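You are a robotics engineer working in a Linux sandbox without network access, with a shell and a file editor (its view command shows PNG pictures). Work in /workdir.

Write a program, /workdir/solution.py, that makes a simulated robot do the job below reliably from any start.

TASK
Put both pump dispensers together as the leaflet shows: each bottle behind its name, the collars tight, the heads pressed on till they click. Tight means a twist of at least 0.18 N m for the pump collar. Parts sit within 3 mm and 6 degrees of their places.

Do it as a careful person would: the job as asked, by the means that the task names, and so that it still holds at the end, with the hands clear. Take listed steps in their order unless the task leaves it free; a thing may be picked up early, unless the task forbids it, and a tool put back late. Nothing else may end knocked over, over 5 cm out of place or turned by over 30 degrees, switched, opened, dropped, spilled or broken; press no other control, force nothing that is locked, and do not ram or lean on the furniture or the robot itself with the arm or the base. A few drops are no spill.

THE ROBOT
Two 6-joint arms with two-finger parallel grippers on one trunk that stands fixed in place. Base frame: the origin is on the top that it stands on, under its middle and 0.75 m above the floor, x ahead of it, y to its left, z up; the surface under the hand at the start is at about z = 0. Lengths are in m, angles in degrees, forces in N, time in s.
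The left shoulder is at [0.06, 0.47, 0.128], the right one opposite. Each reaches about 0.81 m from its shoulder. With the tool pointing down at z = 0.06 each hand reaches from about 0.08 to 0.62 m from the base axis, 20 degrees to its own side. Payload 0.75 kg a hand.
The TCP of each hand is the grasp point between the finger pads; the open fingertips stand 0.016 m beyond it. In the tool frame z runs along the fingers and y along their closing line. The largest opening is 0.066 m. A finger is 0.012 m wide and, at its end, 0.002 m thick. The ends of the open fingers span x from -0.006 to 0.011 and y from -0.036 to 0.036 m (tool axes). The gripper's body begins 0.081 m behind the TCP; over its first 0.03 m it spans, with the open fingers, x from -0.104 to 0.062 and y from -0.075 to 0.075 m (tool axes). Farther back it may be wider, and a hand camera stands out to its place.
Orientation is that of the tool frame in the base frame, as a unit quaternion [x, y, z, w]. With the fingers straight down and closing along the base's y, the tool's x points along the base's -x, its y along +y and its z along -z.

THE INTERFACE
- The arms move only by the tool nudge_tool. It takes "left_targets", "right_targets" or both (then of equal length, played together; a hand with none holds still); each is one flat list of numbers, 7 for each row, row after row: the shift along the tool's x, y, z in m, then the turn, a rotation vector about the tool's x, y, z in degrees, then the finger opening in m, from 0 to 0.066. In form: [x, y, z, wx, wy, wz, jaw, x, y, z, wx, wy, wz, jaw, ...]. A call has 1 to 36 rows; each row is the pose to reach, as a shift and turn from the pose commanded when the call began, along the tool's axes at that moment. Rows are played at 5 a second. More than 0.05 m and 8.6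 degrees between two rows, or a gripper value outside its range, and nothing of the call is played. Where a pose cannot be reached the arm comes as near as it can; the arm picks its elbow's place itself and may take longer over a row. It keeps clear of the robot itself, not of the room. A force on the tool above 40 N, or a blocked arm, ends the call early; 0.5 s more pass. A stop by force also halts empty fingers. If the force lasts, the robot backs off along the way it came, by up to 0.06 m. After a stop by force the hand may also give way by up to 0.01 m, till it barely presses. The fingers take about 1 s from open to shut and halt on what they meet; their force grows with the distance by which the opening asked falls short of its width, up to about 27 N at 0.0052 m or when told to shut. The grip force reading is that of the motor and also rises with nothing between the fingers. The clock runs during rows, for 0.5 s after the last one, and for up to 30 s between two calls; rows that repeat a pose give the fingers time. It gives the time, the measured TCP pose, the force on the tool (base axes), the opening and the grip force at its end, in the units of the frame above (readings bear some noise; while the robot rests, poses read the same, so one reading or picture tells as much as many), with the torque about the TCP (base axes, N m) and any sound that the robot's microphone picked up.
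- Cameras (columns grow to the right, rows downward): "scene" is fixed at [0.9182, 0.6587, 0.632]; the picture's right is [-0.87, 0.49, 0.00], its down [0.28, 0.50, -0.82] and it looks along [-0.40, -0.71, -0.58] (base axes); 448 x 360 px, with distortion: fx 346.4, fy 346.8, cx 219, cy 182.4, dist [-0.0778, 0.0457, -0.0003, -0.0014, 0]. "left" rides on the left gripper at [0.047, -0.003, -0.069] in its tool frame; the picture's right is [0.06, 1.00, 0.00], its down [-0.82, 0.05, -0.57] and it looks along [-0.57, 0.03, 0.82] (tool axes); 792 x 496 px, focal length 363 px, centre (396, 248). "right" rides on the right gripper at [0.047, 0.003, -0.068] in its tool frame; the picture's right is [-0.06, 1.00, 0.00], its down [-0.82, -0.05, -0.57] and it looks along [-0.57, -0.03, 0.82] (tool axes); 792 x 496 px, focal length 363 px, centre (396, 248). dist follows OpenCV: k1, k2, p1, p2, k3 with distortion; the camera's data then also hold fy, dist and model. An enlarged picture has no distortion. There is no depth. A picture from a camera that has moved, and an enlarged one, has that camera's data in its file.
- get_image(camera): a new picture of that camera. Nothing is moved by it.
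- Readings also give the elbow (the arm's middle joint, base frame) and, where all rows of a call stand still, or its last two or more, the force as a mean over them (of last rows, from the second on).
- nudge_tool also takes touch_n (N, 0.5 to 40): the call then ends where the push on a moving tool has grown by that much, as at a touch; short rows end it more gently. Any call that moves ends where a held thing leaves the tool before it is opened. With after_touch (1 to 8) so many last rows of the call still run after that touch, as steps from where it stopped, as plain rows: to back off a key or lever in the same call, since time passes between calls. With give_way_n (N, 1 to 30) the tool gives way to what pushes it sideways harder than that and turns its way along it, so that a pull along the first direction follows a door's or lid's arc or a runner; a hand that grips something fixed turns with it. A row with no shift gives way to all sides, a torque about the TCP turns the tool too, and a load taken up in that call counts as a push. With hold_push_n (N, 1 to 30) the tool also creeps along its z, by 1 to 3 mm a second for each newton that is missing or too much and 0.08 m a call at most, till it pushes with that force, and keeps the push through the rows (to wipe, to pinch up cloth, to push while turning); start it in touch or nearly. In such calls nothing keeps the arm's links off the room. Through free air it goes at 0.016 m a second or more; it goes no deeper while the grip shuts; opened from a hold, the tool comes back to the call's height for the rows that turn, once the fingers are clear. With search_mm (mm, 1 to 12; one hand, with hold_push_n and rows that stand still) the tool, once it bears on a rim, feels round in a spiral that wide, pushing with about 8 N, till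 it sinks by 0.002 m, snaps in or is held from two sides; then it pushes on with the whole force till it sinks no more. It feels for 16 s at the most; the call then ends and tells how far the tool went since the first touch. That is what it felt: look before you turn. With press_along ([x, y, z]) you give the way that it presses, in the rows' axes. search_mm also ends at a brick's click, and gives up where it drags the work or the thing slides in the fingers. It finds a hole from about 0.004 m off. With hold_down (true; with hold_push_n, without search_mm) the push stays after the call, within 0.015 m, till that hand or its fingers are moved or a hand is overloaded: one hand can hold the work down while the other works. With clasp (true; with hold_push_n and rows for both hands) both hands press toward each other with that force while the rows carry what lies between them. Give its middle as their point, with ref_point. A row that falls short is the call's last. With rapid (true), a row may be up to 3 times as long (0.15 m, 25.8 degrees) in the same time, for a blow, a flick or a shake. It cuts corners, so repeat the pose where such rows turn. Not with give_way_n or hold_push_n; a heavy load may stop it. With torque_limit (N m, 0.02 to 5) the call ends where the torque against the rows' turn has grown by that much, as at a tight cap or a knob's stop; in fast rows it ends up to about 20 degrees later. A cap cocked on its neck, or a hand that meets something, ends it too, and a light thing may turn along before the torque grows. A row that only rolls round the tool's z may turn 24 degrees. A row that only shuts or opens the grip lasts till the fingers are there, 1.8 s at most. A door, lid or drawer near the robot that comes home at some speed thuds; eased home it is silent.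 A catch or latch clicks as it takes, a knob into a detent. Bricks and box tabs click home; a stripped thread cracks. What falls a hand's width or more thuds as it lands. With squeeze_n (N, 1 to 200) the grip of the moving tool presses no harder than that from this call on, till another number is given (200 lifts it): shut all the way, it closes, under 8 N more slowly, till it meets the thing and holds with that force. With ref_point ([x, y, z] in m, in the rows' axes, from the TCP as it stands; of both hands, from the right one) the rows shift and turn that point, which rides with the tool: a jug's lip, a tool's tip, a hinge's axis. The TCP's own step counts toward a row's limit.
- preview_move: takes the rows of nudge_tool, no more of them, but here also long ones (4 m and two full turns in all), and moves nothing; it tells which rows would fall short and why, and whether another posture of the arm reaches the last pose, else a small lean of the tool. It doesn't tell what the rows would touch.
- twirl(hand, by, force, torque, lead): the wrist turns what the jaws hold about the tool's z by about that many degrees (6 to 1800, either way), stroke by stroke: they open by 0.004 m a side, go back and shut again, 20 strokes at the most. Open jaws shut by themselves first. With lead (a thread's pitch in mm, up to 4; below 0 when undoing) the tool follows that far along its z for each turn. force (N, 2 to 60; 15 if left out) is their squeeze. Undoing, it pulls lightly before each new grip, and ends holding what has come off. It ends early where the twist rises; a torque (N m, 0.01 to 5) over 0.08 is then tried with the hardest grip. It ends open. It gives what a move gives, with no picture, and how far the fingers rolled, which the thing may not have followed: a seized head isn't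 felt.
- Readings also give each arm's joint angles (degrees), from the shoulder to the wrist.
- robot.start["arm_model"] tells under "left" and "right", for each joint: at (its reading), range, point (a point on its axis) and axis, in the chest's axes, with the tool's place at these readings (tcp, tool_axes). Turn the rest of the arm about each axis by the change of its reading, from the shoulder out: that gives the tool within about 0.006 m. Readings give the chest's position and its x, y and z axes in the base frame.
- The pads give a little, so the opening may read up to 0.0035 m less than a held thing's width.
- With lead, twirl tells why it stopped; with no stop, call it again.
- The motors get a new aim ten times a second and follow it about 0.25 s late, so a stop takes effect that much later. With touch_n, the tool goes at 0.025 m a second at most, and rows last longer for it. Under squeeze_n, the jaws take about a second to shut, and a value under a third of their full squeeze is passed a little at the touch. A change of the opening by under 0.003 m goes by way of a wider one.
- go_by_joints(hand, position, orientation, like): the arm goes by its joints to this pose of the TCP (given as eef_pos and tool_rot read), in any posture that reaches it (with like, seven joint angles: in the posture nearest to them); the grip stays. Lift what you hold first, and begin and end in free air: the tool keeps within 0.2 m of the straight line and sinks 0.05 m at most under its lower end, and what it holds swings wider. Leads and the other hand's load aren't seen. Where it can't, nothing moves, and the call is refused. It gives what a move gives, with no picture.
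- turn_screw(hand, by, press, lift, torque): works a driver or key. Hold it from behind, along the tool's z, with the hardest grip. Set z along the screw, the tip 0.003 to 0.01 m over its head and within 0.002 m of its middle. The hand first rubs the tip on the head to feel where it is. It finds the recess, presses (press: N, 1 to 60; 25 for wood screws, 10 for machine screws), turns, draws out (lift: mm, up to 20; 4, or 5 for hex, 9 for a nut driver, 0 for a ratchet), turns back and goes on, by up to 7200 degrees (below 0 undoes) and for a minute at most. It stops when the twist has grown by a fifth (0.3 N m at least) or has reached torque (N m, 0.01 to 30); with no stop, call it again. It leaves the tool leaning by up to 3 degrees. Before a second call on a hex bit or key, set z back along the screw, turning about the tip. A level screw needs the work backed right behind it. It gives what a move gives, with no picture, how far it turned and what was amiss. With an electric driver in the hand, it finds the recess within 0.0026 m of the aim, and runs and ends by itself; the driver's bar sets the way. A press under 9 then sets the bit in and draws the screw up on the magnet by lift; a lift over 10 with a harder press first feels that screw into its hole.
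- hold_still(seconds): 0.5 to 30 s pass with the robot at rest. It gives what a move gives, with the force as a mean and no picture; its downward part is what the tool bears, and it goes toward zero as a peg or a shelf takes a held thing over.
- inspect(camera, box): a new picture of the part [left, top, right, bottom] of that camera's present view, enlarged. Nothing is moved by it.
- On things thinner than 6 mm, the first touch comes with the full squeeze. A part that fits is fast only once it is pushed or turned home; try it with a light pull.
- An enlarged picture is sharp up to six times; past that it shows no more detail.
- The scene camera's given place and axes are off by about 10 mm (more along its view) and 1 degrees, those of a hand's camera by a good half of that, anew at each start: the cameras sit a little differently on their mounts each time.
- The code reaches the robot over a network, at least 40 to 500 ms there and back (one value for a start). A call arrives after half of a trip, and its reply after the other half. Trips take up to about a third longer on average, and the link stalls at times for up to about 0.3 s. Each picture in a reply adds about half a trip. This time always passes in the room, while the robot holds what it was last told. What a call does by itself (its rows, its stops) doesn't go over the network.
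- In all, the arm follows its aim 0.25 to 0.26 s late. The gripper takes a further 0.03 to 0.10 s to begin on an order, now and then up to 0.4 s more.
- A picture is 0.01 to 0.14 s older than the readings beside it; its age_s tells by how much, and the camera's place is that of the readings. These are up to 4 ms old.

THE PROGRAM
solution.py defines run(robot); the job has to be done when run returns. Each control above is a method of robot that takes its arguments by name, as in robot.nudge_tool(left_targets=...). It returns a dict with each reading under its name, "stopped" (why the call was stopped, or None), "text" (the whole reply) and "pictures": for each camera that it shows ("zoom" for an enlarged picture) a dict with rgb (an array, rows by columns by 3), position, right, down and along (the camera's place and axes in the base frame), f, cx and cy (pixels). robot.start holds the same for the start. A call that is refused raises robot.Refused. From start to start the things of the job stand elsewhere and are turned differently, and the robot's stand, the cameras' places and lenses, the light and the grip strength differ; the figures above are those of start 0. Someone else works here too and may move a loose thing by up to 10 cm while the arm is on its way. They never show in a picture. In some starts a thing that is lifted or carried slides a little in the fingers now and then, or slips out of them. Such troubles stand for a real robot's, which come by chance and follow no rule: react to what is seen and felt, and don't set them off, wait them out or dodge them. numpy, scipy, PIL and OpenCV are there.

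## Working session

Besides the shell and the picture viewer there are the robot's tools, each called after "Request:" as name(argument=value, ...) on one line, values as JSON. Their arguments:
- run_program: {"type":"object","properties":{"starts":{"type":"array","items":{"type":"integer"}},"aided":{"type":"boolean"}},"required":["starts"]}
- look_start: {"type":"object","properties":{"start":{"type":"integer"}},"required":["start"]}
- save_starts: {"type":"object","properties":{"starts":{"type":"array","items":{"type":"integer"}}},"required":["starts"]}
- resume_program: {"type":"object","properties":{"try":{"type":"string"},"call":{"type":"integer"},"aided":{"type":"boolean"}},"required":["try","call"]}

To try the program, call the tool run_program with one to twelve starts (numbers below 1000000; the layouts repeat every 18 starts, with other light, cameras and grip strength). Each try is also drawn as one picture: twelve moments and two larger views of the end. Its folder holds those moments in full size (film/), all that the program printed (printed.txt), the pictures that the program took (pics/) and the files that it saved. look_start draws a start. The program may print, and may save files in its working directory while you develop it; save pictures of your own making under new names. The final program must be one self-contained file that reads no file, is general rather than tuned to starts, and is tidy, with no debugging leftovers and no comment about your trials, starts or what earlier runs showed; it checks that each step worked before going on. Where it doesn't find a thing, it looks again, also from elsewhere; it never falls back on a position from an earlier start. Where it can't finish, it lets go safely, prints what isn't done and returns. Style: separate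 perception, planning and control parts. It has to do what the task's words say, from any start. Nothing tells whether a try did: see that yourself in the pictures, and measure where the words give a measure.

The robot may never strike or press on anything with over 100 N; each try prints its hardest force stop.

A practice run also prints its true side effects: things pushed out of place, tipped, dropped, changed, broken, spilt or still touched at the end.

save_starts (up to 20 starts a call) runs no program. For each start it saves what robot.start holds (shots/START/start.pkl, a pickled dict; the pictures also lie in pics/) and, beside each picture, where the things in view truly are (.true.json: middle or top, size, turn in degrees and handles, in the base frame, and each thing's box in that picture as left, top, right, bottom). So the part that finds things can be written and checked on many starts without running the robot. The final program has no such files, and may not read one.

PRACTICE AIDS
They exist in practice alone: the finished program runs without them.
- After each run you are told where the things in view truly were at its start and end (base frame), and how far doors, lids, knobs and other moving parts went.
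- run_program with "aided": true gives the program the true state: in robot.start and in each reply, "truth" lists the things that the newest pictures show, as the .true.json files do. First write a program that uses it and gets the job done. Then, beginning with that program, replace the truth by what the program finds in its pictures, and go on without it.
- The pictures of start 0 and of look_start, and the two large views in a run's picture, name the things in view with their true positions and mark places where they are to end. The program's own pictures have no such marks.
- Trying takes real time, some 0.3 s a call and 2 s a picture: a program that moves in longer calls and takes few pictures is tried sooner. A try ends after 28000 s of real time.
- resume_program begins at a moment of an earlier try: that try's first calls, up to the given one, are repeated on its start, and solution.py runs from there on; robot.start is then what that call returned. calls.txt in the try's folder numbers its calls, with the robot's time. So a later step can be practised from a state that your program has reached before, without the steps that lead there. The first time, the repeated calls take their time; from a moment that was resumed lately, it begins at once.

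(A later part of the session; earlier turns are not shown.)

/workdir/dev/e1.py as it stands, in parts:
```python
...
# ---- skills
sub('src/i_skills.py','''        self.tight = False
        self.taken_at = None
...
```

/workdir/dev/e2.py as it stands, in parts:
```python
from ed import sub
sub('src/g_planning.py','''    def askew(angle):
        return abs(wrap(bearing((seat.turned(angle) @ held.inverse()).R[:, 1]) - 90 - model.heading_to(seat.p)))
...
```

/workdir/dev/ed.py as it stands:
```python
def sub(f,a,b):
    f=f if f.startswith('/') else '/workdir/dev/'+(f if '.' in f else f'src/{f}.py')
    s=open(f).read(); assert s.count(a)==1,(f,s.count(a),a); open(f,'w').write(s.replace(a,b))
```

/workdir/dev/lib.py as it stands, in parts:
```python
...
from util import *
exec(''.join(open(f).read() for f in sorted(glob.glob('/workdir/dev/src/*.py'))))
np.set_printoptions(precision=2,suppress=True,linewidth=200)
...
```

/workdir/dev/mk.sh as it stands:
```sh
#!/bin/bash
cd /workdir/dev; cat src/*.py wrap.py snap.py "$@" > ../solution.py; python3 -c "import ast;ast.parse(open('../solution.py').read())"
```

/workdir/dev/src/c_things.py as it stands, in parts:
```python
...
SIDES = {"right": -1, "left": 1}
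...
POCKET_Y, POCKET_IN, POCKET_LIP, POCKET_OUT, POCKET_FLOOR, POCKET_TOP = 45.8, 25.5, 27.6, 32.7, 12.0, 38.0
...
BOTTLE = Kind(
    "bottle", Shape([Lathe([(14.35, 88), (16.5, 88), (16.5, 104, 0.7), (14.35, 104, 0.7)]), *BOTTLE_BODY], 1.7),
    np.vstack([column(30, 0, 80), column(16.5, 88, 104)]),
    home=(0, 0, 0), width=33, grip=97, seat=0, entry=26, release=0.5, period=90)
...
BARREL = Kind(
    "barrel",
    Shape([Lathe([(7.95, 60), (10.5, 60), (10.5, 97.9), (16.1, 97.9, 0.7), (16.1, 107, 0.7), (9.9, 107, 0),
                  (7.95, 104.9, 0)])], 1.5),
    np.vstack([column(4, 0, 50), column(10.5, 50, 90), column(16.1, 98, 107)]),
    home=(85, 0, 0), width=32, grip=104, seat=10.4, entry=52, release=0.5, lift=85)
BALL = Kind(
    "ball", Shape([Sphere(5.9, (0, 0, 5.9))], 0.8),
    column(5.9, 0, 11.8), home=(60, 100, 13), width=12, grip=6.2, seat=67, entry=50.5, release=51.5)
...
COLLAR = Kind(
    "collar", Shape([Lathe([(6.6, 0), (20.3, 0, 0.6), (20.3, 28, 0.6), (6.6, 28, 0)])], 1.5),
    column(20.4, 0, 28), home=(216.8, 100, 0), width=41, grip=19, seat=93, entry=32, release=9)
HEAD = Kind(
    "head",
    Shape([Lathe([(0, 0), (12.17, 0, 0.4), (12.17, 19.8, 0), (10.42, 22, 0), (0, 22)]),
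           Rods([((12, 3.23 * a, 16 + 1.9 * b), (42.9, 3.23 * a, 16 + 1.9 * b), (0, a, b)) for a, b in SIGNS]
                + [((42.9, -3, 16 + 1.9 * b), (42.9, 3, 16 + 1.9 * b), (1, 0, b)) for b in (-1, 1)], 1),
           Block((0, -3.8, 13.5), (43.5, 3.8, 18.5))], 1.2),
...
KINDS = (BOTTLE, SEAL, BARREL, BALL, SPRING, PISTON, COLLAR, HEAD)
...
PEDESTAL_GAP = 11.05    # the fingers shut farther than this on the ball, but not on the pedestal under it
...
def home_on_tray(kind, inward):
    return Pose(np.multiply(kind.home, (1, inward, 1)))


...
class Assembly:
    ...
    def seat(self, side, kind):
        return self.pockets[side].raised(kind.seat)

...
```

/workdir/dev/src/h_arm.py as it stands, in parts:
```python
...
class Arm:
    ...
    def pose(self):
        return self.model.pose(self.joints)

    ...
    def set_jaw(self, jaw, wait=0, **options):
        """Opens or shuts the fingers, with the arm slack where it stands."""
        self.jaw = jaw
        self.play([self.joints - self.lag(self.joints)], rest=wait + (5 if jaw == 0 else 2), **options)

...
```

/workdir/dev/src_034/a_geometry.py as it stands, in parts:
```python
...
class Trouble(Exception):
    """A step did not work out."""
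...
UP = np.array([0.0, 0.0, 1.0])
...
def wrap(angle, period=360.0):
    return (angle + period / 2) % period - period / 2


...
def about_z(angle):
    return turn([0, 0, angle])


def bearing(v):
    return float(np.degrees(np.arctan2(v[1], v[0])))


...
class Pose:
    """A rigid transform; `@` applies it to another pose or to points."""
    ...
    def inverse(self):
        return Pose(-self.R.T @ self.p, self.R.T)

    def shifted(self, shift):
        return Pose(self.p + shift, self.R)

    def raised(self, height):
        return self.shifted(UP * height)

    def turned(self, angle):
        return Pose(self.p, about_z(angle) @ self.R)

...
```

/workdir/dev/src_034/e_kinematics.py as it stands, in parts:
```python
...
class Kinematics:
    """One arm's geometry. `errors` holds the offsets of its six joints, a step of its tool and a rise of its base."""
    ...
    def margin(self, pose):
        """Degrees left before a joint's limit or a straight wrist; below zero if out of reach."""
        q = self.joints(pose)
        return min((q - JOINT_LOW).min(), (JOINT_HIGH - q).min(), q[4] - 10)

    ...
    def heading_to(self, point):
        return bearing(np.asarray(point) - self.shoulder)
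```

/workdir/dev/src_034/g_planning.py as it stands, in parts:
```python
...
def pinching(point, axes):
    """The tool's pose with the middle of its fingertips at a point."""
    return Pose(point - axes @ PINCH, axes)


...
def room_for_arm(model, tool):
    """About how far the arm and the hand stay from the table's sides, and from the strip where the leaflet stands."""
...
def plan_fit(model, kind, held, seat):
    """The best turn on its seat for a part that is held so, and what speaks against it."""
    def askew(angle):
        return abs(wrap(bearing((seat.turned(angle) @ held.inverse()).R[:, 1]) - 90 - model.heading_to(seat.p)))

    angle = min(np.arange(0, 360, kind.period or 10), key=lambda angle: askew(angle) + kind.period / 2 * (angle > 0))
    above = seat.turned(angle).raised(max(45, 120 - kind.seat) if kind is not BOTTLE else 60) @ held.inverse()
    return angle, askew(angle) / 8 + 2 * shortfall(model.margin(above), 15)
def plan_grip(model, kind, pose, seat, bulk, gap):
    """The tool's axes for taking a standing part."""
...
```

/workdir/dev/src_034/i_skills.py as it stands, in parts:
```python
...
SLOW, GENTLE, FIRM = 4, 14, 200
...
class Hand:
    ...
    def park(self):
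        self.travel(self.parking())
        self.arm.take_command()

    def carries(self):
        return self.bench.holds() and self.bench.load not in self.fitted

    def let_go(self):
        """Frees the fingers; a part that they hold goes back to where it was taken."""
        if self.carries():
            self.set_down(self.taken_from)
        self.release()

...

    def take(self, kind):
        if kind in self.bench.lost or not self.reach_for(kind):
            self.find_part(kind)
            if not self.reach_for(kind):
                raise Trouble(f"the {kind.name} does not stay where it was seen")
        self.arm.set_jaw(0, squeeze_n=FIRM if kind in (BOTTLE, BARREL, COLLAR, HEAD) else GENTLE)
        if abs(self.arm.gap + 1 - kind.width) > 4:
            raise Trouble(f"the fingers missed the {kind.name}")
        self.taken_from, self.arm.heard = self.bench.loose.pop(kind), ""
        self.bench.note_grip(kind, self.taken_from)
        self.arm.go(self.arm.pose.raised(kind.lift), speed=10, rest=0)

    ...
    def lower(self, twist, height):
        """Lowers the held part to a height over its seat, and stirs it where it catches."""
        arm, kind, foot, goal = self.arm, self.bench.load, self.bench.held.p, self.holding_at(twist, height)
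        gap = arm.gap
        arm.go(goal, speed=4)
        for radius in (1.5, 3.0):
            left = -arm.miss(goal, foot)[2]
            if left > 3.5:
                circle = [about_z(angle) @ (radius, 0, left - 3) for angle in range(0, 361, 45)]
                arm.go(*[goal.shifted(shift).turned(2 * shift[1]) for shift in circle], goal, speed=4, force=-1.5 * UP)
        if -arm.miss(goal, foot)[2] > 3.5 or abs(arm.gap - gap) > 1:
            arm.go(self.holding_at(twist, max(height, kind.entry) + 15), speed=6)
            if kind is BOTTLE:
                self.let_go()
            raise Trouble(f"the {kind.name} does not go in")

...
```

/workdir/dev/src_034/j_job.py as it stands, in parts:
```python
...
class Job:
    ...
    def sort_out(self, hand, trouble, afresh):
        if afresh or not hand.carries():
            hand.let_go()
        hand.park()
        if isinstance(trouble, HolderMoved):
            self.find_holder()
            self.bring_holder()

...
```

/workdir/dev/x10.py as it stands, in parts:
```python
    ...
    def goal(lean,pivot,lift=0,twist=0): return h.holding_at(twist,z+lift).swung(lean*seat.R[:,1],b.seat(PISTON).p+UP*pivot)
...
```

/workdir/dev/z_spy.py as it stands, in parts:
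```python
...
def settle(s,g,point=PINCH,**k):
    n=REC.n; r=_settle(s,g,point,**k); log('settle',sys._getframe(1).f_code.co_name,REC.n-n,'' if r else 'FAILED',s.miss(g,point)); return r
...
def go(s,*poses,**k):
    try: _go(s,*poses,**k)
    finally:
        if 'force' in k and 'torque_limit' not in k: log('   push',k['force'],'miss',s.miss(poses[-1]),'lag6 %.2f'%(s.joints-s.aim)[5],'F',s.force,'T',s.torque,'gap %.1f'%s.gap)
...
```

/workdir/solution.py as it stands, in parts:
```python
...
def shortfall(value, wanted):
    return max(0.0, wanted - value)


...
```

```bash
cd /workdir/dev; python3 - <<'EOF'
from ed import sub
sub('h_arm','rest=wait + (5 if jaw == 0 else 2), **options)','rest=wait + (2 if jaw else 5), **options)')
sub('i_skills','''    def take(self, kind):
''','''    def close_on(self, kind):
        self.arm.set_jaw(0, wait=5, squeeze_n=FIRM if kind in (BOTTLE, BARREL, COLLAR, HEAD) else GENTLE)
        if abs(self.arm.gap + 1 - kind.width) > 4:
            raise Trouble(f"the fingers missed the {kind.name}")

    def take(self, kind):
''')
sub('i_skills','''        self.arm.set_jaw(0, squeeze_n=FIRM if kind in (BOTTLE, BARREL, COLLAR, HEAD) else GENTLE)
        if abs(self.arm.gap + 1 - kind.width) > 4:
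            raise Trouble(f"the fingers missed the {kind.name}")
        self.taken_from''','''        self.close_on(kind)
        if kind is BALL and self.arm.gap > PEDESTAL_GAP:
            self.arm.set_jaw(kind.width + 10)
            self.arm.settle(self.arm.pose.raised(2), across=1.0, rise=0.7, angle=1.5)
            self.close_on(kind)
        self.taken_from''')
sub('i_skills','''                arm.go(*[goal.shifted(shift).turned(2 * shift[1]) for shift in circle], goal, speed=4, force=-1.5 * UP)''',
'''                arm.go(*[goal.shifted(shift).turned(2 * shift[1]) for shift in circle], goal, speed=4, force=-push * UP)''')
sub('i_skills','for radius in (1.5, 3.0):','for radius, push in ((1.5, 1.5), (3, 2), (3, 3.5)):')
sub('j_job','''            hand.let_go()
        hand.park()
        if isinstance(trouble, HolderMoved):
''','''            hand.let_go()
        if isinstance(trouble, HolderMoved) or not hand.carries():
            hand.park()
        if isinstance(trouble, HolderMoved):
''')
sub('g_planning','''        return abs(wrap(bearing((seat.turned(angle) @ held.inverse()).R[:, 1]) - 90 - model.heading_to(seat.p)))

    angle = min(np.arange(0, 360, kind.period or 10), key=lambda angle: askew(angle) + kind.period / 2 * (angle > 0))
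''','''        heading = bearing((seat.turned(angle) @ held.inverse()).R[:, 1]) - 90
        return abs(wrap(heading - model.heading_to(seat.p))) + kind.period * (angle > 0)

    angle = min(np.arange(0, 360, kind.period or 10), key=askew)
''')
EOF
cat > /tmp/p4.py <<'EOF'
from lib import *
import collections
out=[]
for side,s in SIDES.items():
    m=Kinematics(side)
    for ty,hy,y,cross in itertools.product((-15,0,15),(-14,0,14),(285,375),(1,-1)):
        tray=Pose((440,s*y,8),about_z(ty)); seat=Pose((445,-5,0),about_z(hy))@Pose((0,cross*s*POCKET_Y,12))
        bulk=np.vstack([tray@home_on_tray(k,-s)@k.bulk for k in KINDS[1:]])
        ax=plan_grip(m,BOTTLE,tray,seat,bulk,59); tool=pinching(tray@(UP*97),ax); held=tool.inverse()@tray; a,c=plan_fit(m,BOTTLE,held,seat); t=seat.turned(a)@held.inverse()
        out.append((round(wrap(bearing(t.R[:,1])-90-m.heading_to(seat.p))),round(wrap(bearing(ax[:,1])-90-m.heading_to(tray.p))),int(a),round(m.margin(t.raised(60))),round(room_for_arm(m,t)),round(room_for_arm(m,tool))))
A=np.array(out); print(A.min(0),A.max(0),(A[:,2]>0).sum())
EOF
python3 - < /tmp/p4.py; awk 'length>120{print FILENAME": "FNR}' src/*.py; ./mk.sh z_spy.py; X=600 timeout 400 python3 mock.py 0 | tail -3; grep -c Traceback /tmp/mock/log.txt; grep -c "settle take " /tmp/mock/log.txt; grep TROUBLE /tmp/mock/log.txt | grep -v torque | head -3
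```

```text
[-63 -60   0  14  -5  18] [52 45  0 38 36 61] 0
 604   833 return_holder END [] 1.6s
 604   833 cpu 24.848830073

0
0
```

```bash
cd /workdir/dev; sed -i 's/out.append((round(wrap(bearing(t.R/out.append((s,ty,hy,cross,round(wrap(bearing(t.R/; s/^A=np.array(out);.*/A=np.array(out); print(A[np.argsort(A[:,8])[:10]]); print(A[A[:,3]>0].min(0))/' /tmp/p4.py; python3 - < /tmp/p4.py; sed 's#dev/src/#dev/src_034/#' lib.py > lib34.py; sed 's/from lib /from lib34 /' /tmp/p4.py | python3 - | tail -8
```

```text
[[ -1 -15 -14  -1 -25   0   0  18  -5  18]
 [ -1   0 -14  -1 -25  15   0  18  -5  32]
 [ -1  15 -14  -1 -25  30   0  18  -5  44]
 [ -1   0   0  -1 -27   0   0  20  -5  18]
 [ -1  15   0  -1 -27  15   0  20  -5  32]
 [ -1   0 -14  -1 -22  30   0  20  -3  52]
 [ -1 -15   0  -1 -24   0   0  22  -3  46]
 [ -1 -15 -14  -1 -22  15   0  20  -3  48]
 [ -1   0   0  -1 -24  15   0  22  -3  48]
 [ -1  15 -14  -1 -22  45   0  20  -3  55]]
[ -1 -15 -14   1 -63 -15   0  18   2  47]
 [ -1   0   0  -1 -27   0   0  20  -5  18]
 [ -1 -15   0  -1 -24   0   0  22  -3  46]
 [ -1   0   0  -1 -24  15   0  22  -3  48]
 [ -1 -15 -14  -1 -22  15   0  20  -3  48]
 [ -1   0  14  -1 -14   0   0  17  -2  36]
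 [ -1  15  14  -1 -14  15   0  17  -2  41]
 [ -1  15 -14  -1  20 -15  90  21  -1  16]]
[ -1 -15 -14   1 -36 -30   0  24  14  46]
```

```bash
cd /workdir/dev; python3 - <<'EOF'
from ed import sub
sub('g_planning','''    above = seat.turned(angle).raised(max(45, 120 - kind.seat) if kind is not BOTTLE else 60) @ held.inverse()
    return angle, askew(angle) / 8 + 2 * shortfall(model.margin(above), 15)
''','''    tool = seat.turned(angle) @ held.inverse()
    above = tool.raised(60 if kind is BOTTLE else max(45, 120 - kind.seat))
    cramped = shortfall(room_for_arm(model, tool), 14) if kind is BOTTLE else 0
    return angle, askew(angle) / 8 + 2 * shortfall(model.margin(above), 15) + cramped / 2
''')
EOF
sed -i 's/print(A\[np.argsort(A\[:,8\])\[:10\]\]);/print(A.min(0),A.max(0),(A[:,6]>0).sum(),A[A[:,3]>0].max(0));/' /tmp/p4.py; python3 - < /tmp/p4.py; awk 'length>120{print FILENAME": "FNR}' src/*.py; cat > /tmp/z_ped.py <<'EOF'
PEDESTAL_GAP=5
EOF
./mk.sh z_spy.py /tmp/z_ped.py; X=600 timeout 400 python3 mock.py 0 | tail -3; grep -c Traceback /tmp/mock/log.txt; grep -c "settle take " /tmp/mock/log.txt; rm -rf src_037; cp -r src src_037; cat src/*.py > ../solution.py
```

```text
[ -1 -15 -14  -1 -36 -60   0  20   5  18] [ 1 15 14  1 52 60  0 38 36 61] 0 [ 1 15 14  1 52 30  0 38 36 61]
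[ -1 -15 -14   1 -36 -15   0  20  14  46]
 610   843 return_holder END [] 1.5s
 610   843 cpu 22.241968974

0
2
```

Request:
run_program(starts=[144,145,146,147,148,149,150,151,152,153])

```text
start 144: the program ran to its end; ended at 1283 s after 699 calls; force stops 0; side effects: none; picture: runs/037_start144/film.png
truly, at the start (base frame, m): dispenser holder middle [0.451, 0.005, 0.019], turned 75.0 degrees; soap bottle middle [0.45, -0.352, 0.06], turned 92.0 degrees; neck seal middle [0.437, -0.252, 0.013], turned -88.0 degrees; pump barrel middle [0.535, -0.349, 0.062], turned -88.0 degrees; valve ball middle [0.507, -0.25, 0.027], turned -88.0 degrees; pump spring middle [0.582, -0.247, 0.021], turned -88.0 degrees; pump piston middle [0.605, -0.347, 0.03], turned -88.0 degrees; hand rub bottle middle [0.415, 0.294, 0.06], turned 96.0 degrees; neck seal middle [0.416, 0.194, 0.013], turned -84.0 degrees; pump barrel middle [0.499, 0.304, 0.062], turned -84.0 degrees; pump spring middle [0.56, 0.21, 0.021], turned -84.0 degrees; pump piston middle [0.569, 0.312, 0.03], turned -84.0 degrees; pump collar middle [0.664, -0.245, 0.022], turned -88.0 degrees; pump head middle [0.679, -0.344, 0.019], turned 92.0 degrees; pump collar middle [0.641, 0.219, 0.022], turned -84.0 degrees; pump head middle [0.642, 0.32, 0.019], turned 96.0 degrees
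truly, at the end (base frame, m): dispenser holder middle [0.452, -0.011, 0.019], turned 90.0 degrees; soap bottle middle [0.452, -0.057, 0.064], turned 90.0 degrees; neck seal middle [0.452, -0.057, 0.115], turned -88.0 degrees; valve ball middle [0.452, -0.056, 0.085], turned -70.0 degrees; pump piston middle [0.452, -0.057, 0.139], turned -13.0 degrees; hand rub bottle middle [0.452, 0.035, 0.064], turned 90.0 degrees; neck seal middle [0.452, 0.035, 0.115], turned -90.0 degrees; valve ball middle [0.452, 0.035, 0.085], turned -97.0 degrees; pump piston middle [0.453, 0.036, 0.139], turned -42.0 degrees; pump collar middle [0.452, -0.057, 0.119], turned -72.0 degrees; pump head middle [0.468, -0.057, 0.163], turned 89.0 degrees; pump collar middle [0.452, 0.035, 0.119], turned -121.0 degrees; pump head middle [0.469, 0.036, 0.163], turned 89.0 degrees; hand rub pump board middle [0.524, 0.256, 0.042], turned 96.0 degrees; soap pump board middle [0.554, -0.298, 0.042], turned 92.0 degrees; napkin middle [0.383, -0.464, 0.02], its own corners [[0.359, -0.443, 0.001], [0.495, -0.436, 0.02], [0.465, -0.482, 0.064], [0.242, -0.484, 0.006]], 21% lying open

start 145: the program ran to its end; ended at 1306 s after 756 calls; force stops 0; side effects: none; picture: runs/037_start145/film.png
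truly, at the start (base frame, m): dispenser holder middle [0.43, 0.029, 0.019], turned 115.0 degrees; soap bottle middle [0.435, -0.316, 0.06], turned 86.0 degrees; neck seal middle [0.432, -0.216, 0.013], turned -94.0 degrees; pump barrel middle [0.52, -0.322, 0.062], turned -94.0 degrees; valve ball middle [0.502, -0.221, 0.027], turned -94.0 degrees; pump spring middle [0.577, -0.226, 0.021], turned -94.0 degrees; pump piston middle [0.59, -0.327, 0.03], turned -94.0 degrees; hand rub bottle middle [0.447, 0.366, 0.06], turned 92.0 degrees; neck seal middle [0.44, 0.266, 0.013], turned -88.0 degrees; pump barrel middle [0.532, 0.369, 0.062], turned -88.0 degrees; valve ball middle [0.51, 0.268, 0.027], turned -88.0 degrees; pump spring middle [0.585, 0.27, 0.021], turned -88.0 degrees; pump piston middle [0.602, 0.371, 0.03], turned -88.0 degrees; pump collar middle [0.659, -0.232, 0.022], turned -94.0 degrees; pump head middle [0.664, -0.332, 0.019], turned 86.0 degrees; pump collar middle [0.667, 0.273, 0.022], turned -88.0 degrees
truly, at the end (base frame, m): dispenser holder middle [0.429, 0.018, 0.019], turned 102.0 degrees; soap bottle middle [0.439, -0.027, 0.064], turned 103.0 degrees; neck seal middle [0.439, -0.027, 0.115], turned -86.0 degrees; valve ball middle [0.439, -0.028, 0.085], turned -75.0 degrees; pump piston middle [0.438, -0.027, 0.139], turned -69.0 degrees; hand rub bottle middle [0.42, 0.062, 0.064], turned 101.0 degrees; valve ball middle [0.42, 0.063, 0.085], turned -98.0 degrees; pump piston middle [0.421, 0.063, 0.139], turned -154.0 degrees; pump collar middle [0.439, -0.027, 0.119], turned -68.0 degrees; pump head middle [0.452, -0.023, 0.164], turned 103.0 degrees; pump collar middle [0.42, 0.062, 0.119], turned -121.0 degrees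; pump head middle [0.438, 0.065, 0.162], turned 100.0 degrees; soap pump board middle [0.543, -0.274, 0.042], turned 86.0 degrees; hand rub pump board middle [0.553, 0.32, 0.042], turned 92.0 degrees; napkin middle [0.383, -0.464, 0.02], its own corners [[0.359, -0.443, 0.001], [0.495, -0.436, 0.02], [0.465, -0.482, 0.064], [0.242, -0.484, 0.006]], 21% lying open; checked towel middle [0.346, 0.5, 0.023], its own corners [[0.341, 0.494, 0.001], [0.275, 0.428, 0.006], [0.38, 0.494, 0.03], [0.477, 0.478, 0.001]], 20% lying open

start 146: the program ran to its end; ended at 1483 s after 784 calls; force stops 0; side effects: none; picture: runs/037_start146/film.png
truly, at the start (base frame, m): dispenser holder middle [0.558, -0.02, 0.019], turned 123.0 degrees; soap bottle middle [0.453, -0.347, 0.06], turned 100.0 degrees; neck seal middle [0.425, -0.25, 0.013], turned -80.0 degrees; pump barrel middle [0.536, -0.332, 0.062], turned -80.0 degrees; valve ball middle [0.494, -0.238, 0.027], turned -80.0 degrees; pump spring middle [0.568, -0.225, 0.021], turned -80.0 degrees; pump piston middle [0.605, -0.32, 0.03], turned -80.0 degrees; hand rub bottle middle [0.442, 0.315, 0.06], turned 93.0 degrees; neck seal middle [0.438, 0.215, 0.013], turned -87.0 degrees; pump barrel middle [0.527, 0.32, 0.062], turned -87.0 degrees; valve ball middle [0.508, 0.219, 0.027], turned -87.0 degrees; pump spring middle [0.583, 0.223, 0.021], turned -87.0 degrees; pump piston middle [0.597, 0.324, 0.03], turned -87.0 degrees; pump collar middle [0.649, -0.211, 0.022], turned -80.0 degrees; pump head middle [0.678, -0.307, 0.019], turned 100.0 degrees; pump collar middle [0.665, 0.228, 0.022], turned -87.0 degrees
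truly, at the end (base frame, m): dispenser holder middle [0.538, -0.018, 0.019], turned 110.0 degrees; soap bottle middle [0.554, -0.061, 0.064], turned 110.0 degrees; neck seal middle [0.554, -0.062, 0.115], turned -71.0 degrees; valve ball middle [0.554, -0.062, 0.085], turned -66.0 degrees; pump piston middle [0.553, -0.061, 0.139], turned -61.0 degrees; hand rub bottle middle [0.522, 0.026, 0.064], turned 111.0 degrees; neck seal middle [0.522, 0.026, 0.115], turned -85.0 degrees; valve ball middle [0.522, 0.027, 0.085], turned -91.0 degrees; pump piston middle [0.523, 0.026, 0.139], turned -82.0 degrees; pump collar middle [0.554, -0.061, 0.119], turned -52.0 degrees; pump head middle [0.567, -0.056, 0.163], turned 111.0 degrees; pump collar middle [0.522, 0.026, 0.119], turned -100.0 degrees; pump head middle [0.539, 0.031, 0.162], turned 110.0 degrees; soap pump board middle [0.547, -0.28, 0.042], turned 100.0 degrees; hand rub pump board middle [0.55, 0.272, 0.042], turned 93.0 degrees; napkin middle [0.383, -0.464, 0.02], its own corners [[0.359, -0.443, 0.001], [0.495, -0.436, 0.02], [0.465, -0.482, 0.064], [0.242, -0.484, 0.006]], 21% lying open

start 147: the program ran to its end; ended at 1205 s after 742 calls; force stops 0; side effects: none; picture: runs/037_start147/film.png
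truly, at the start (base frame, m): dispenser holder middle [0.619, -0.003, 0.019], turned 108.0 degrees; soap bottle middle [0.447, -0.327, 0.06], turned 88.0 degrees; neck seal middle [0.441, -0.227, 0.013], turned -92.0 degrees; pump barrel middle [0.532, -0.33, 0.062], turned -92.0 degrees; valve ball middle [0.511, -0.229, 0.027], turned -92.0 degrees; pump spring middle [0.586, -0.232, 0.021], turned -92.0 degrees; pump piston middle [0.602, -0.333, 0.03], turned -92.0 degrees; hand rub bottle middle [0.447, 0.368, 0.06], turned 89.0 degrees; neck seal middle [0.436, 0.268, 0.013], turned -91.0 degrees; pump barrel middle [0.532, 0.367, 0.062], turned -91.0 degrees; valve ball middle [0.506, 0.267, 0.027], turned -91.0 degrees; pump spring middle [0.581, 0.266, 0.021], turned -91.0 degrees; pump piston middle [0.602, 0.366, 0.03], turned -91.0 degrees; pump collar middle [0.668, -0.235, 0.022], turned -92.0 degrees; pump head middle [0.676, -0.336, 0.019], turned 88.0 degrees; pump collar middle [0.663, 0.265, 0.022], turned -91.0 degrees
truly, at the end (base frame, m): dispenser holder middle [0.606, 0.001, 0.019], turned 96.0 degrees; soap bottle middle [0.611, -0.045, 0.064], turned 97.0 degrees; neck seal middle [0.612, -0.045, 0.115], turned -85.0 degrees; valve ball middle [0.612, -0.045, 0.085], turned -97.0 degrees; pump piston middle [0.612, -0.045, 0.139], turned -80.0 degrees; hand rub bottle middle [0.601, 0.046, 0.064], turned 97.0 degrees; pump piston middle [0.603, 0.047, 0.139], turned -156.0 degrees; pump collar middle [0.611, -0.045, 0.119], turned -75.0 degrees; pump head middle [0.627, -0.043, 0.163], turned 96.0 degrees; pump collar middle [0.601, 0.046, 0.119], turned -125.0 degrees; pump head middle [0.619, 0.049, 0.162], turned 97.0 degrees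; hand rub pump board middle [0.551, 0.317, 0.042], turned 89.0 degrees; soap pump board middle [0.554, -0.281, 0.042], turned 88.0 degrees; napkin middle [0.383, -0.464, 0.02], its own corners [[0.359, -0.443, 0.001], [0.495, -0.436, 0.02], [0.465, -0.482, 0.064], [0.242, -0.484, 0.006]], 21% lying open; checked towel middle [0.346, 0.5, 0.023], its own corners [[0.341, 0.494, 0.001], [0.275, 0.428, 0.006], [0.38, 0.494, 0.03], [0.477, 0.478, 0.001]], 20% lying open; dispenser leaflet middle [0.205, 0.051, 0.133], turned 98.0 degrees

start 148: the program ran to its end; ended at 1262 s after 740 calls; force stops 0; side effects: none; picture: runs/037_start148/film.png
truly, at the start (base frame, m): dispenser holder middle [0.532, 0.038, 0.019], turned 88.0 degrees; soap bottle middle [0.439, -0.333, 0.06], turned 92.0 degrees; neck seal middle [0.426, -0.234, 0.013], turned -88.0 degrees; pump barrel middle [0.524, -0.331, 0.062], turned -88.0 degrees; valve ball middle [0.496, -0.232, 0.027], turned -88.0 degrees; pump spring middle [0.571, -0.229, 0.021], turned -88.0 degrees; pump piston middle [0.594, -0.328, 0.03], turned -88.0 degrees; hand rub bottle middle [0.422, 0.336, 0.06], turned 89.0 degrees; neck seal middle [0.409, 0.236, 0.013], turned -91.0 degrees; pump barrel middle [0.507, 0.333, 0.062], turned -91.0 degrees; valve ball middle [0.479, 0.234, 0.027], turned -91.0 degrees; pump spring middle [0.554, 0.232, 0.021], turned -91.0 degrees; pump piston middle [0.577, 0.332, 0.03], turned -91.0 degrees; pump collar middle [0.653, -0.227, 0.022], turned -88.0 degrees; pump head middle [0.668, -0.326, 0.019], turned 92.0 degrees; pump collar middle [0.636, 0.23, 0.022], turned -91.0 degrees
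truly, at the end (base frame, m): dispenser holder middle [0.495, 0.03, 0.019], turned 91.0 degrees; soap bottle middle [0.496, -0.015, 0.064], turned 91.0 degrees; neck seal middle [0.496, -0.015, 0.115], turned -91.0 degrees; valve ball middle [0.496, -0.016, 0.085], turned -76.0 degrees; pump spring middle [0.496, -0.015, 0.104], turned -65.0 degrees; pump piston middle [0.497, -0.015, 0.139], turned -74.0 degrees; hand rub bottle middle [0.494, 0.076, 0.064], turned 92.0 degrees; neck seal middle [0.495, 0.076, 0.115], turned -60.0 degrees; valve ball middle [0.495, 0.076, 0.085], turned -155.0 degrees; pump piston middle [0.495, 0.076, 0.139], turned -28.0 degrees; pump collar middle [0.496, -0.015, 0.119], turned -83.0 degrees; pump head middle [0.513, -0.015, 0.162], turned 91.0 degrees; pump collar middle [0.494, 0.076, 0.119], turned -129.0 degrees; pump head middle [0.511, 0.076, 0.163], turned 90.0 degrees; hand rub pump board middle [0.525, 0.283, 0.042], turned 89.0 degrees; soap pump board middle [0.543, -0.28, 0.042], turned 92.0 degrees

start 149: the program ran to its end; ended at 1236 s after 754 calls; force stops 0; side effects: none; picture: runs/037_start149/film.png
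truly, at the start (base frame, m): dispenser holder middle [0.445, -0.021, 0.019], turned 128.0 degrees; soap bottle middle [0.446, -0.34, 0.06], turned 91.0 degrees; neck seal middle [0.433, -0.24, 0.013], turned -89.0 degrees; pump barrel middle [0.531, -0.338, 0.062], turned -89.0 degrees; valve ball middle [0.503, -0.238, 0.027], turned -89.0 degrees; pump spring middle [0.578, -0.237, 0.021], turned -89.0 degrees; pump piston middle [0.6, -0.336, 0.03], turned -89.0 degrees; hand rub bottle middle [0.432, 0.285, 0.06], turned 105.0 degrees; neck seal middle [0.449, 0.186, 0.013], turned -75.0 degrees; pump barrel middle [0.514, 0.308, 0.062], turned -75.0 degrees; pump spring middle [0.589, 0.224, 0.021], turned -75.0 degrees; pump piston middle [0.582, 0.326, 0.03], turned -75.0 degrees; pump collar middle [0.66, -0.235, 0.022], turned -89.0 degrees; pump head middle [0.674, -0.334, 0.019], turned 91.0 degrees; pump collar middle [0.668, 0.246, 0.022], turned -75.0 degrees; pump head middle [0.653, 0.345, 0.019], turned 105.0 degrees
truly, at the end (base frame, m): dispenser holder middle [0.457, -0.013, 0.019], turned 115.0 degrees; soap bottle middle [0.477, -0.055, 0.064], turned 117.0 degrees; pump piston middle [0.478, -0.054, 0.139], turned -38.0 degrees; hand rub bottle middle [0.438, 0.029, 0.064], turned 116.0 degrees; neck seal middle [0.439, 0.029, 0.115], turned -64.0 degrees; pump piston middle [0.438, 0.028, 0.139], turned -89.0 degrees; pump collar middle [0.477, -0.055, 0.119], turned 14.0 degrees; pump head middle [0.492, -0.047, 0.162], turned 116.0 degrees; pump collar middle [0.438, 0.029, 0.119], turned -85.0 degrees; pump head middle [0.452, 0.035, 0.163], turned 113.0 degrees; soap pump board middle [0.549, -0.287, 0.042], turned 91.0 degrees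; hand rub pump board middle [0.546, 0.265, 0.042], turned 105.0 degrees; napkin middle [0.383, -0.464, 0.02], its own corners [[0.359, -0.443, 0.001], [0.495, -0.436, 0.02], [0.465, -0.482, 0.064], [0.242, -0.484, 0.006]], 21% lying open; checked towel middle [0.346, 0.5, 0.023], its own corners [[0.341, 0.494, 0.001], [0.275, 0.428, 0.006], [0.381, 0.494, 0.03], [0.477, 0.477, 0.001]], 20% lying open; dispenser leaflet middle [0.198, 0.014, 0.133], turned 101.0 degrees

start 150: the program ran to its end; ended at 1370 s after 781 calls; force stops 0; side effects: none; picture: runs/037_start150/film.png
truly, at the start (base frame, m): dispenser holder middle [0.432, 0.022, 0.019], turned 120.0 degrees; soap bottle middle [0.455, -0.352, 0.06], turned 91.0 degrees; neck seal middle [0.444, -0.252, 0.013], turned -89.0 degrees; pump barrel middle [0.54, -0.351, 0.062], turned -89.0 degrees; pump spring middle [0.589, -0.25, 0.021], turned -89.0 degrees; pump piston middle [0.61, -0.35, 0.03], turned -89.0 degrees; hand rub bottle middle [0.442, 0.326, 0.06], turned 89.0 degrees; neck seal middle [0.431, 0.226, 0.013], turned -91.0 degrees; pump barrel middle [0.527, 0.325, 0.062], turned -91.0 degrees; pump spring middle [0.576, 0.224, 0.021], turned -91.0 degrees; pump piston middle [0.597, 0.324, 0.03], turned -91.0 degrees; pump collar middle [0.671, -0.249, 0.022], turned -89.0 degrees; pump head middle [0.684, -0.349, 0.019], turned 91.0 degrees; pump collar middle [0.658, 0.223, 0.022], turned -91.0 degrees; pump head middle [0.671, 0.323, 0.019], turned 89.0 degrees; dispenser leaflet middle [0.194, 0.016, 0.133], turned 100.0 degrees
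truly, at the end (base frame, m): dispenser holder middle [0.452, 0.003, 0.019], turned 105.0 degrees; soap bottle middle [0.464, -0.042, 0.064], turned 105.0 degrees; pump piston middle [0.464, -0.041, 0.139], turned 9.0 degrees; hand rub bottle middle [0.441, 0.047, 0.064], turned 105.0 degrees; neck seal middle [0.442, 0.047, 0.115], turned -95.0 degrees; pump piston middle [0.442, 0.046, 0.139], turned -93.0 degrees; pump collar middle [0.464, -0.042, 0.119], turned -57.0 degrees; pump head middle [0.479, -0.036, 0.162], turned 107.0 degrees; pump collar middle [0.441, 0.047, 0.119], turned -111.0 degrees; pump head middle [0.458, 0.048, 0.163], turned 103.0 degrees; hand rub pump board middle [0.546, 0.275, 0.042], turned 89.0 degrees; soap pump board middle [0.559, -0.301, 0.042], turned 91.0 degrees; napkin middle [0.383, -0.464, 0.02], its own corners [[0.359, -0.443, 0.001], [0.495, -0.436, 0.02], [0.465, -0.482, 0.064], [0.242, -0.484, 0.006]], 21% lying open; checked towel middle [0.346, 0.5, 0.023], its own corners [[0.341, 0.494, 0.001], [0.275, 0.428, 0.006], [0.381, 0.494, 0.03], [0.477, 0.477, 0.001]], 20% lying open; dispenser leaflet middle [0.194, 0.016, 0.133], turned 100.0 degrees

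start 151: the program ran to its end; ended at 1537 s after 728 calls; force stops 0; side effects: none; picture: runs/037_start151/film.png
truly, at the start (base frame, m): dispenser holder middle [0.493, 0.004, 0.019], turned 77.0 degrees; soap bottle middle [0.442, -0.321, 0.06], turned 89.0 degrees; neck seal middle [0.433, -0.221, 0.013], turned -91.0 degrees; pump barrel middle [0.527, -0.322, 0.062], turned -91.0 degrees; valve ball middle [0.503, -0.222, 0.027], turned -91.0 degrees; pump spring middle [0.578, -0.223, 0.021], turned -91.0 degrees; pump piston middle [0.597, -0.323, 0.03], turned -91.0 degrees; hand rub bottle middle [0.465, 0.375, 0.06], turned 90.0 degrees; neck seal middle [0.456, 0.275, 0.013], turned -90.0 degrees; pump barrel middle [0.55, 0.375, 0.062], turned -90.0 degrees; valve ball middle [0.526, 0.275, 0.027], turned -90.0 degrees; pump spring middle [0.601, 0.276, 0.021], turned -90.0 degrees; pump piston middle [0.62, 0.376, 0.03], turned -90.0 degrees; pump collar middle [0.66, -0.224, 0.022], turned -91.0 degrees; pump head middle [0.67, -0.324, 0.019], turned 89.0 degrees; pump collar middle [0.683, 0.276, 0.022], turned -90.0 degrees
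truly, at the end (base frame, m): dispenser holder middle [0.49, -0.039, 0.019], turned 90.0 degrees; soap bottle middle [0.491, -0.084, 0.064], turned 90.0 degrees; neck seal middle [0.491, -0.084, 0.115], turned -92.0 degrees; valve ball middle [0.492, -0.084, 0.085], turned -63.0 degrees; pump piston middle [0.491, -0.085, 0.139], turned -68.0 degrees; hand rub bottle middle [0.49, 0.007, 0.064], turned 90.0 degrees; pump piston middle [0.49, 0.007, 0.139], turned -172.0 degrees; pump collar middle [0.491, -0.084, 0.119], turned -79.0 degrees; pump head middle [0.507, -0.086, 0.163], turned 90.0 degrees; pump collar middle [0.49, 0.007, 0.119], turned -132.0 degrees; pump head middle [0.506, 0.006, 0.163], turned 90.0 degrees; soap pump board middle [0.547, -0.272, 0.042], turned 89.0 degrees; hand rub pump board middle [0.57, 0.325, 0.042], turned 90.0 degrees; napkin middle [0.383, -0.464, 0.02], its own corners [[0.359, -0.443, 0.001], [0.495, -0.436, 0.02], [0.465, -0.482, 0.064], [0.242, -0.484, 0.006]], 21% lying open; checked towel middle [0.346, 0.5, 0.023], its own corners [[0.341, 0.494, 0.001], [0.275, 0.428, 0.006], [0.381, 0.494, 0.03], [0.477, 0.477, 0.001]], 20% lying open; dispenser leaflet middle [0.207, -0.021, 0.133], turned 78.0 degrees

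start 152: the program ran to its end; ended at 1536 s after 858 calls; force stops 0; side effects: none; picture: runs/037_start152/film.png
truly, at the start (base frame, m): dispenser holder middle [0.502, 0.001, 0.019], turned 84.0 degrees; soap bottle middle [0.452, -0.32, 0.06], turned 90.0 degrees; neck seal middle [0.442, -0.22, 0.013], turned -90.0 degrees; pump barrel middle [0.537, -0.321, 0.062], turned -90.0 degrees; valve ball middle [0.512, -0.22, 0.027], turned -90.0 degrees; pump spring middle [0.587, -0.221, 0.021], turned -90.0 degrees; pump piston middle [0.607, -0.321, 0.03], turned -90.0 degrees; hand rub bottle middle [0.427, 0.304, 0.06], turned 83.0 degrees; neck seal middle [0.405, 0.206, 0.013], turned -97.0 degrees; pump barrel middle [0.511, 0.294, 0.062], turned -97.0 degrees; valve ball middle [0.474, 0.197, 0.027], turned -97.0 degrees; pump spring middle [0.549, 0.188, 0.021], turned -97.0 degrees; pump piston middle [0.581, 0.285, 0.03], turned -97.0 degrees; pump collar middle [0.669, -0.221, 0.022], turned -90.0 degrees; pump head middle [0.68, -0.321, 0.019], turned 90.0 degrees; pump collar middle [0.63, 0.178, 0.022], turned -97.0 degrees
truly, at the end (base frame, m): dispenser holder middle [0.486, 0.0, 0.019], turned 91.0 degrees; soap bottle middle [0.487, -0.046, 0.064], turned 89.0 degrees; neck seal middle [0.488, -0.046, 0.115], turned -91.0 degrees; valve ball middle [0.487, -0.047, 0.085], turned -80.0 degrees; pump piston middle [0.488, -0.046, 0.139], turned -71.0 degrees; hand rub bottle middle [0.486, 0.045, 0.064], turned 92.0 degrees; neck seal middle [0.486, 0.046, 0.115], turned -57.0 degrees; pump barrel middle [0.486, 0.045, 0.075], turned -125.0 degrees; valve ball middle [0.487, 0.045, 0.085], turned -107.0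 degrees; pump spring middle [0.486, 0.045, 0.104], turned -137.0 degrees; pump piston middle [0.486, 0.045, 0.139], turned -170.0 degrees; pump collar middle [0.487, -0.046, 0.119], turned -71.0 degrees; pump head middle [0.505, -0.047, 0.162], turned 89.0 degrees; pump collar middle [0.486, 0.045, 0.119], turned -129.0 degrees; pump head middle [0.501, 0.045, 0.163], turned 91.0 degrees; hand rub pump board middle [0.525, 0.242, 0.042], turned 83.0 degrees

start 153: the program ran to its end; ended at 1246 s after 681 calls; force stops 0; side effects: none; picture: runs/037_start153/film.png
truly, at the start (base frame, m): dispenser holder middle [0.427, -0.011, 0.019], turned 64.0 degrees; soap bottle middle [0.458, -0.339, 0.06], turned 94.0 degrees; neck seal middle [0.442, -0.24, 0.013], turned -86.0 degrees; pump barrel middle [0.543, -0.334, 0.062], turned -86.0 degrees; valve ball middle [0.512, -0.236, 0.027], turned -86.0 degrees; pump spring middle [0.586, -0.231, 0.021], turned -86.0 degrees; pump piston middle [0.613, -0.33, 0.03], turned -86.0 degrees; hand rub bottle middle [0.443, 0.291, 0.06], turned 100.0 degrees; neck seal middle [0.45, 0.191, 0.013], turned -80.0 degrees; pump barrel middle [0.527, 0.305, 0.062], turned -80.0 degrees; pump spring middle [0.593, 0.215, 0.021], turned -80.0 degrees; pump piston middle [0.596, 0.317, 0.03], turned -80.0 degrees; pump collar middle [0.668, -0.226, 0.022], turned -86.0 degrees; pump head middle [0.686, -0.325, 0.019], turned 94.0 degrees; pump collar middle [0.674, 0.229, 0.022], turned -80.0 degrees; pump head middle [0.669, 0.329, 0.019], turned 100.0 degrees
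truly, at the end (base frame, m): dispenser holder middle [0.439, 0.003, 0.019], turned 78.0 degrees; soap bottle middle [0.43, -0.042, 0.064], turned 79.0 degrees; valve ball middle [0.431, -0.043, 0.085], turned -63.0 degrees; pump piston middle [0.43, -0.042, 0.139], turned 7.0 degrees; hand rub bottle middle [0.448, 0.048, 0.064], turned 77.0 degrees; neck seal middle [0.449, 0.047, 0.115], turned -128.0 degrees; pump piston middle [0.449, 0.047, 0.139], turned -128.0 degrees; pump collar middle [0.43, -0.042, 0.119], turned -71.0 degrees; pump head middle [0.444, -0.045, 0.164], turned 78.0 degrees; pump collar middle [0.448, 0.048, 0.119], turned -124.0 degrees; pump head middle [0.465, 0.043, 0.162], turned 78.0 degrees; soap pump board middle [0.559, -0.283, 0.042], turned 94.0 degrees; hand rub pump board middle [0.555, 0.259, 0.042], turned 100.0 degrees; napkin middle [0.383, -0.464, 0.02], its own corners [[0.359, -0.443, 0.001], [0.495, -0.436, 0.02], [0.465, -0.482, 0.064], [0.242, -0.484, 0.006]], 21% lying open; checked towel middle [0.346, 0.5, 0.023], its own corners [[0.341, 0.494, 0.001], [0.275, 0.428, 0.006], [0.38, 0.494, 0.03], [0.477, 0.478, 0.001]], 20% lying open; dispenser leaflet middle [0.189, -0.07, 0.133], turned 93.0 degrees
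```

```bash
cd /workdir; cat dev/src/*.py | cmp - solution.py && echo same; ls runs | grep '^037'; cd dev; python3 - 037 < seq.py
```

```text
same
037_start144
037_start145
037_start146
037_start147
037_start148
037_start149
037_start150
037_start151
037_start152
037_start153
144 r7 l7 r6 l1 z1               | r6 l6 r5 l5 r6 l6 r4 l4 r4 l4 r5 l5 r23 l22 r8 l8 r1 l1 r1 l1 r1 l1
145 r7 l7 r2 l2 r1 l1 z1         | r6 l11 r5 l5 r6 l6 r4 l4 r4 l4 r5 l5 r28 l20 r8 l8 r1 l1 r3 l1 r1 l1
146 r7 l7 r2 l2 r5 l1 z1         | r6 l6 r5 l5 r6 l6 r4 l4 r4 l4 r5 l5 r23 l20 r8 l8 r1 l3 r1 l1 r5 l1 r5 l1 r5 l1 r1 l1
147 r7 l7 r2 l2 r1 l1 z1         | r6 l6 r5 l5 r6 l6 r4 l4 r4 l4 r5 l5 r23 l21 r8 l8 r1 l3 r1 l1 r5 l1 r1 l1
148 r7 l7 r2 l2 r1 l1 z1         | r6 l6 r5 l5 r6 l6 r4 l4 r4 l4 r5 l5 r26 l21 r8 l8 r1 l5 r1 l1 r3 l1 r1 l1
149 r7 l7 r5 l1 z1               | r6 l6 r5 l5 r6 l6 r4 l4 r4 l4 r5 l5 r26 l20 r8 l8 r1 l1 r3 l1 r1 l5 r1 l1
150 r7 l7 r2 l2 r3 l1 z1         | r6 l11 r5 l5 r6 l6 r4 l4 r4 l4 r5 l5 r23 l21 r8 l8 r1 l1 r3 l1 r1 l1
151 r7 l7 r8 l1 z1               | r6 l6 r5 l5 r6 l6 r4 l4 r4 l4 r5 l5 r24 l20 r8 l8 r5 l1 r1 l1 r3 l1 r1 l1
152 r7 l7 r5 l1 z1               | r6 l6 r5 l5 r6 l6 r4 l4 r4 l4 r5 l5 r23 l20 r8 l8 r5 l1 r5 l1 r5 l1 r5 l5 r1 l5 r1 l1 r3 l1 r1 l5 r1 l1
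153 r7 l7 r2 l2 r1 l1 z1         | r6 l6 r5 l8 r6 l6 r4 l4 r4 l4 r5 l5 r22 l20 r8 l8 r5 l1 r1 l1 r1 l1 r1 l1
```

```bash
cd /workdir; for d in runs/037_*; do echo "== $d"; ls $d | tr '\n' ' '; echo; cat $d/printed.txt | tail -5; done; wc solution.py; grep -n -i -E "open\(|start [0-9]|trial|debug|truth|pickle" solution.py | head
```

```text
== runs/037_start144
calls.txt film film.png pics printed.txt solution.py 
== runs/037_start145
calls.txt film film.png pics printed.txt solution.py 
== runs/037_start146
calls.txt film film.png pics printed.txt solution.py 
== runs/037_start147
calls.txt film film.png pics printed.txt solution.py 
== runs/037_start148
calls.txt film film.png pics printed.txt solution.py 
== runs/037_start149
calls.txt film film.png pics printed.txt solution.py 
== runs/037_start150
calls.txt film film.png pics printed.txt solution.py 
== runs/037_start151
calls.txt film film.png pics printed.txt solution.py 
== runs/037_start152
calls.txt film film.png pics printed.txt solution.py 
== runs/037_start153
calls.txt film film.png pics printed.txt solution.py 
  2110  12030 102010 solution.py
```

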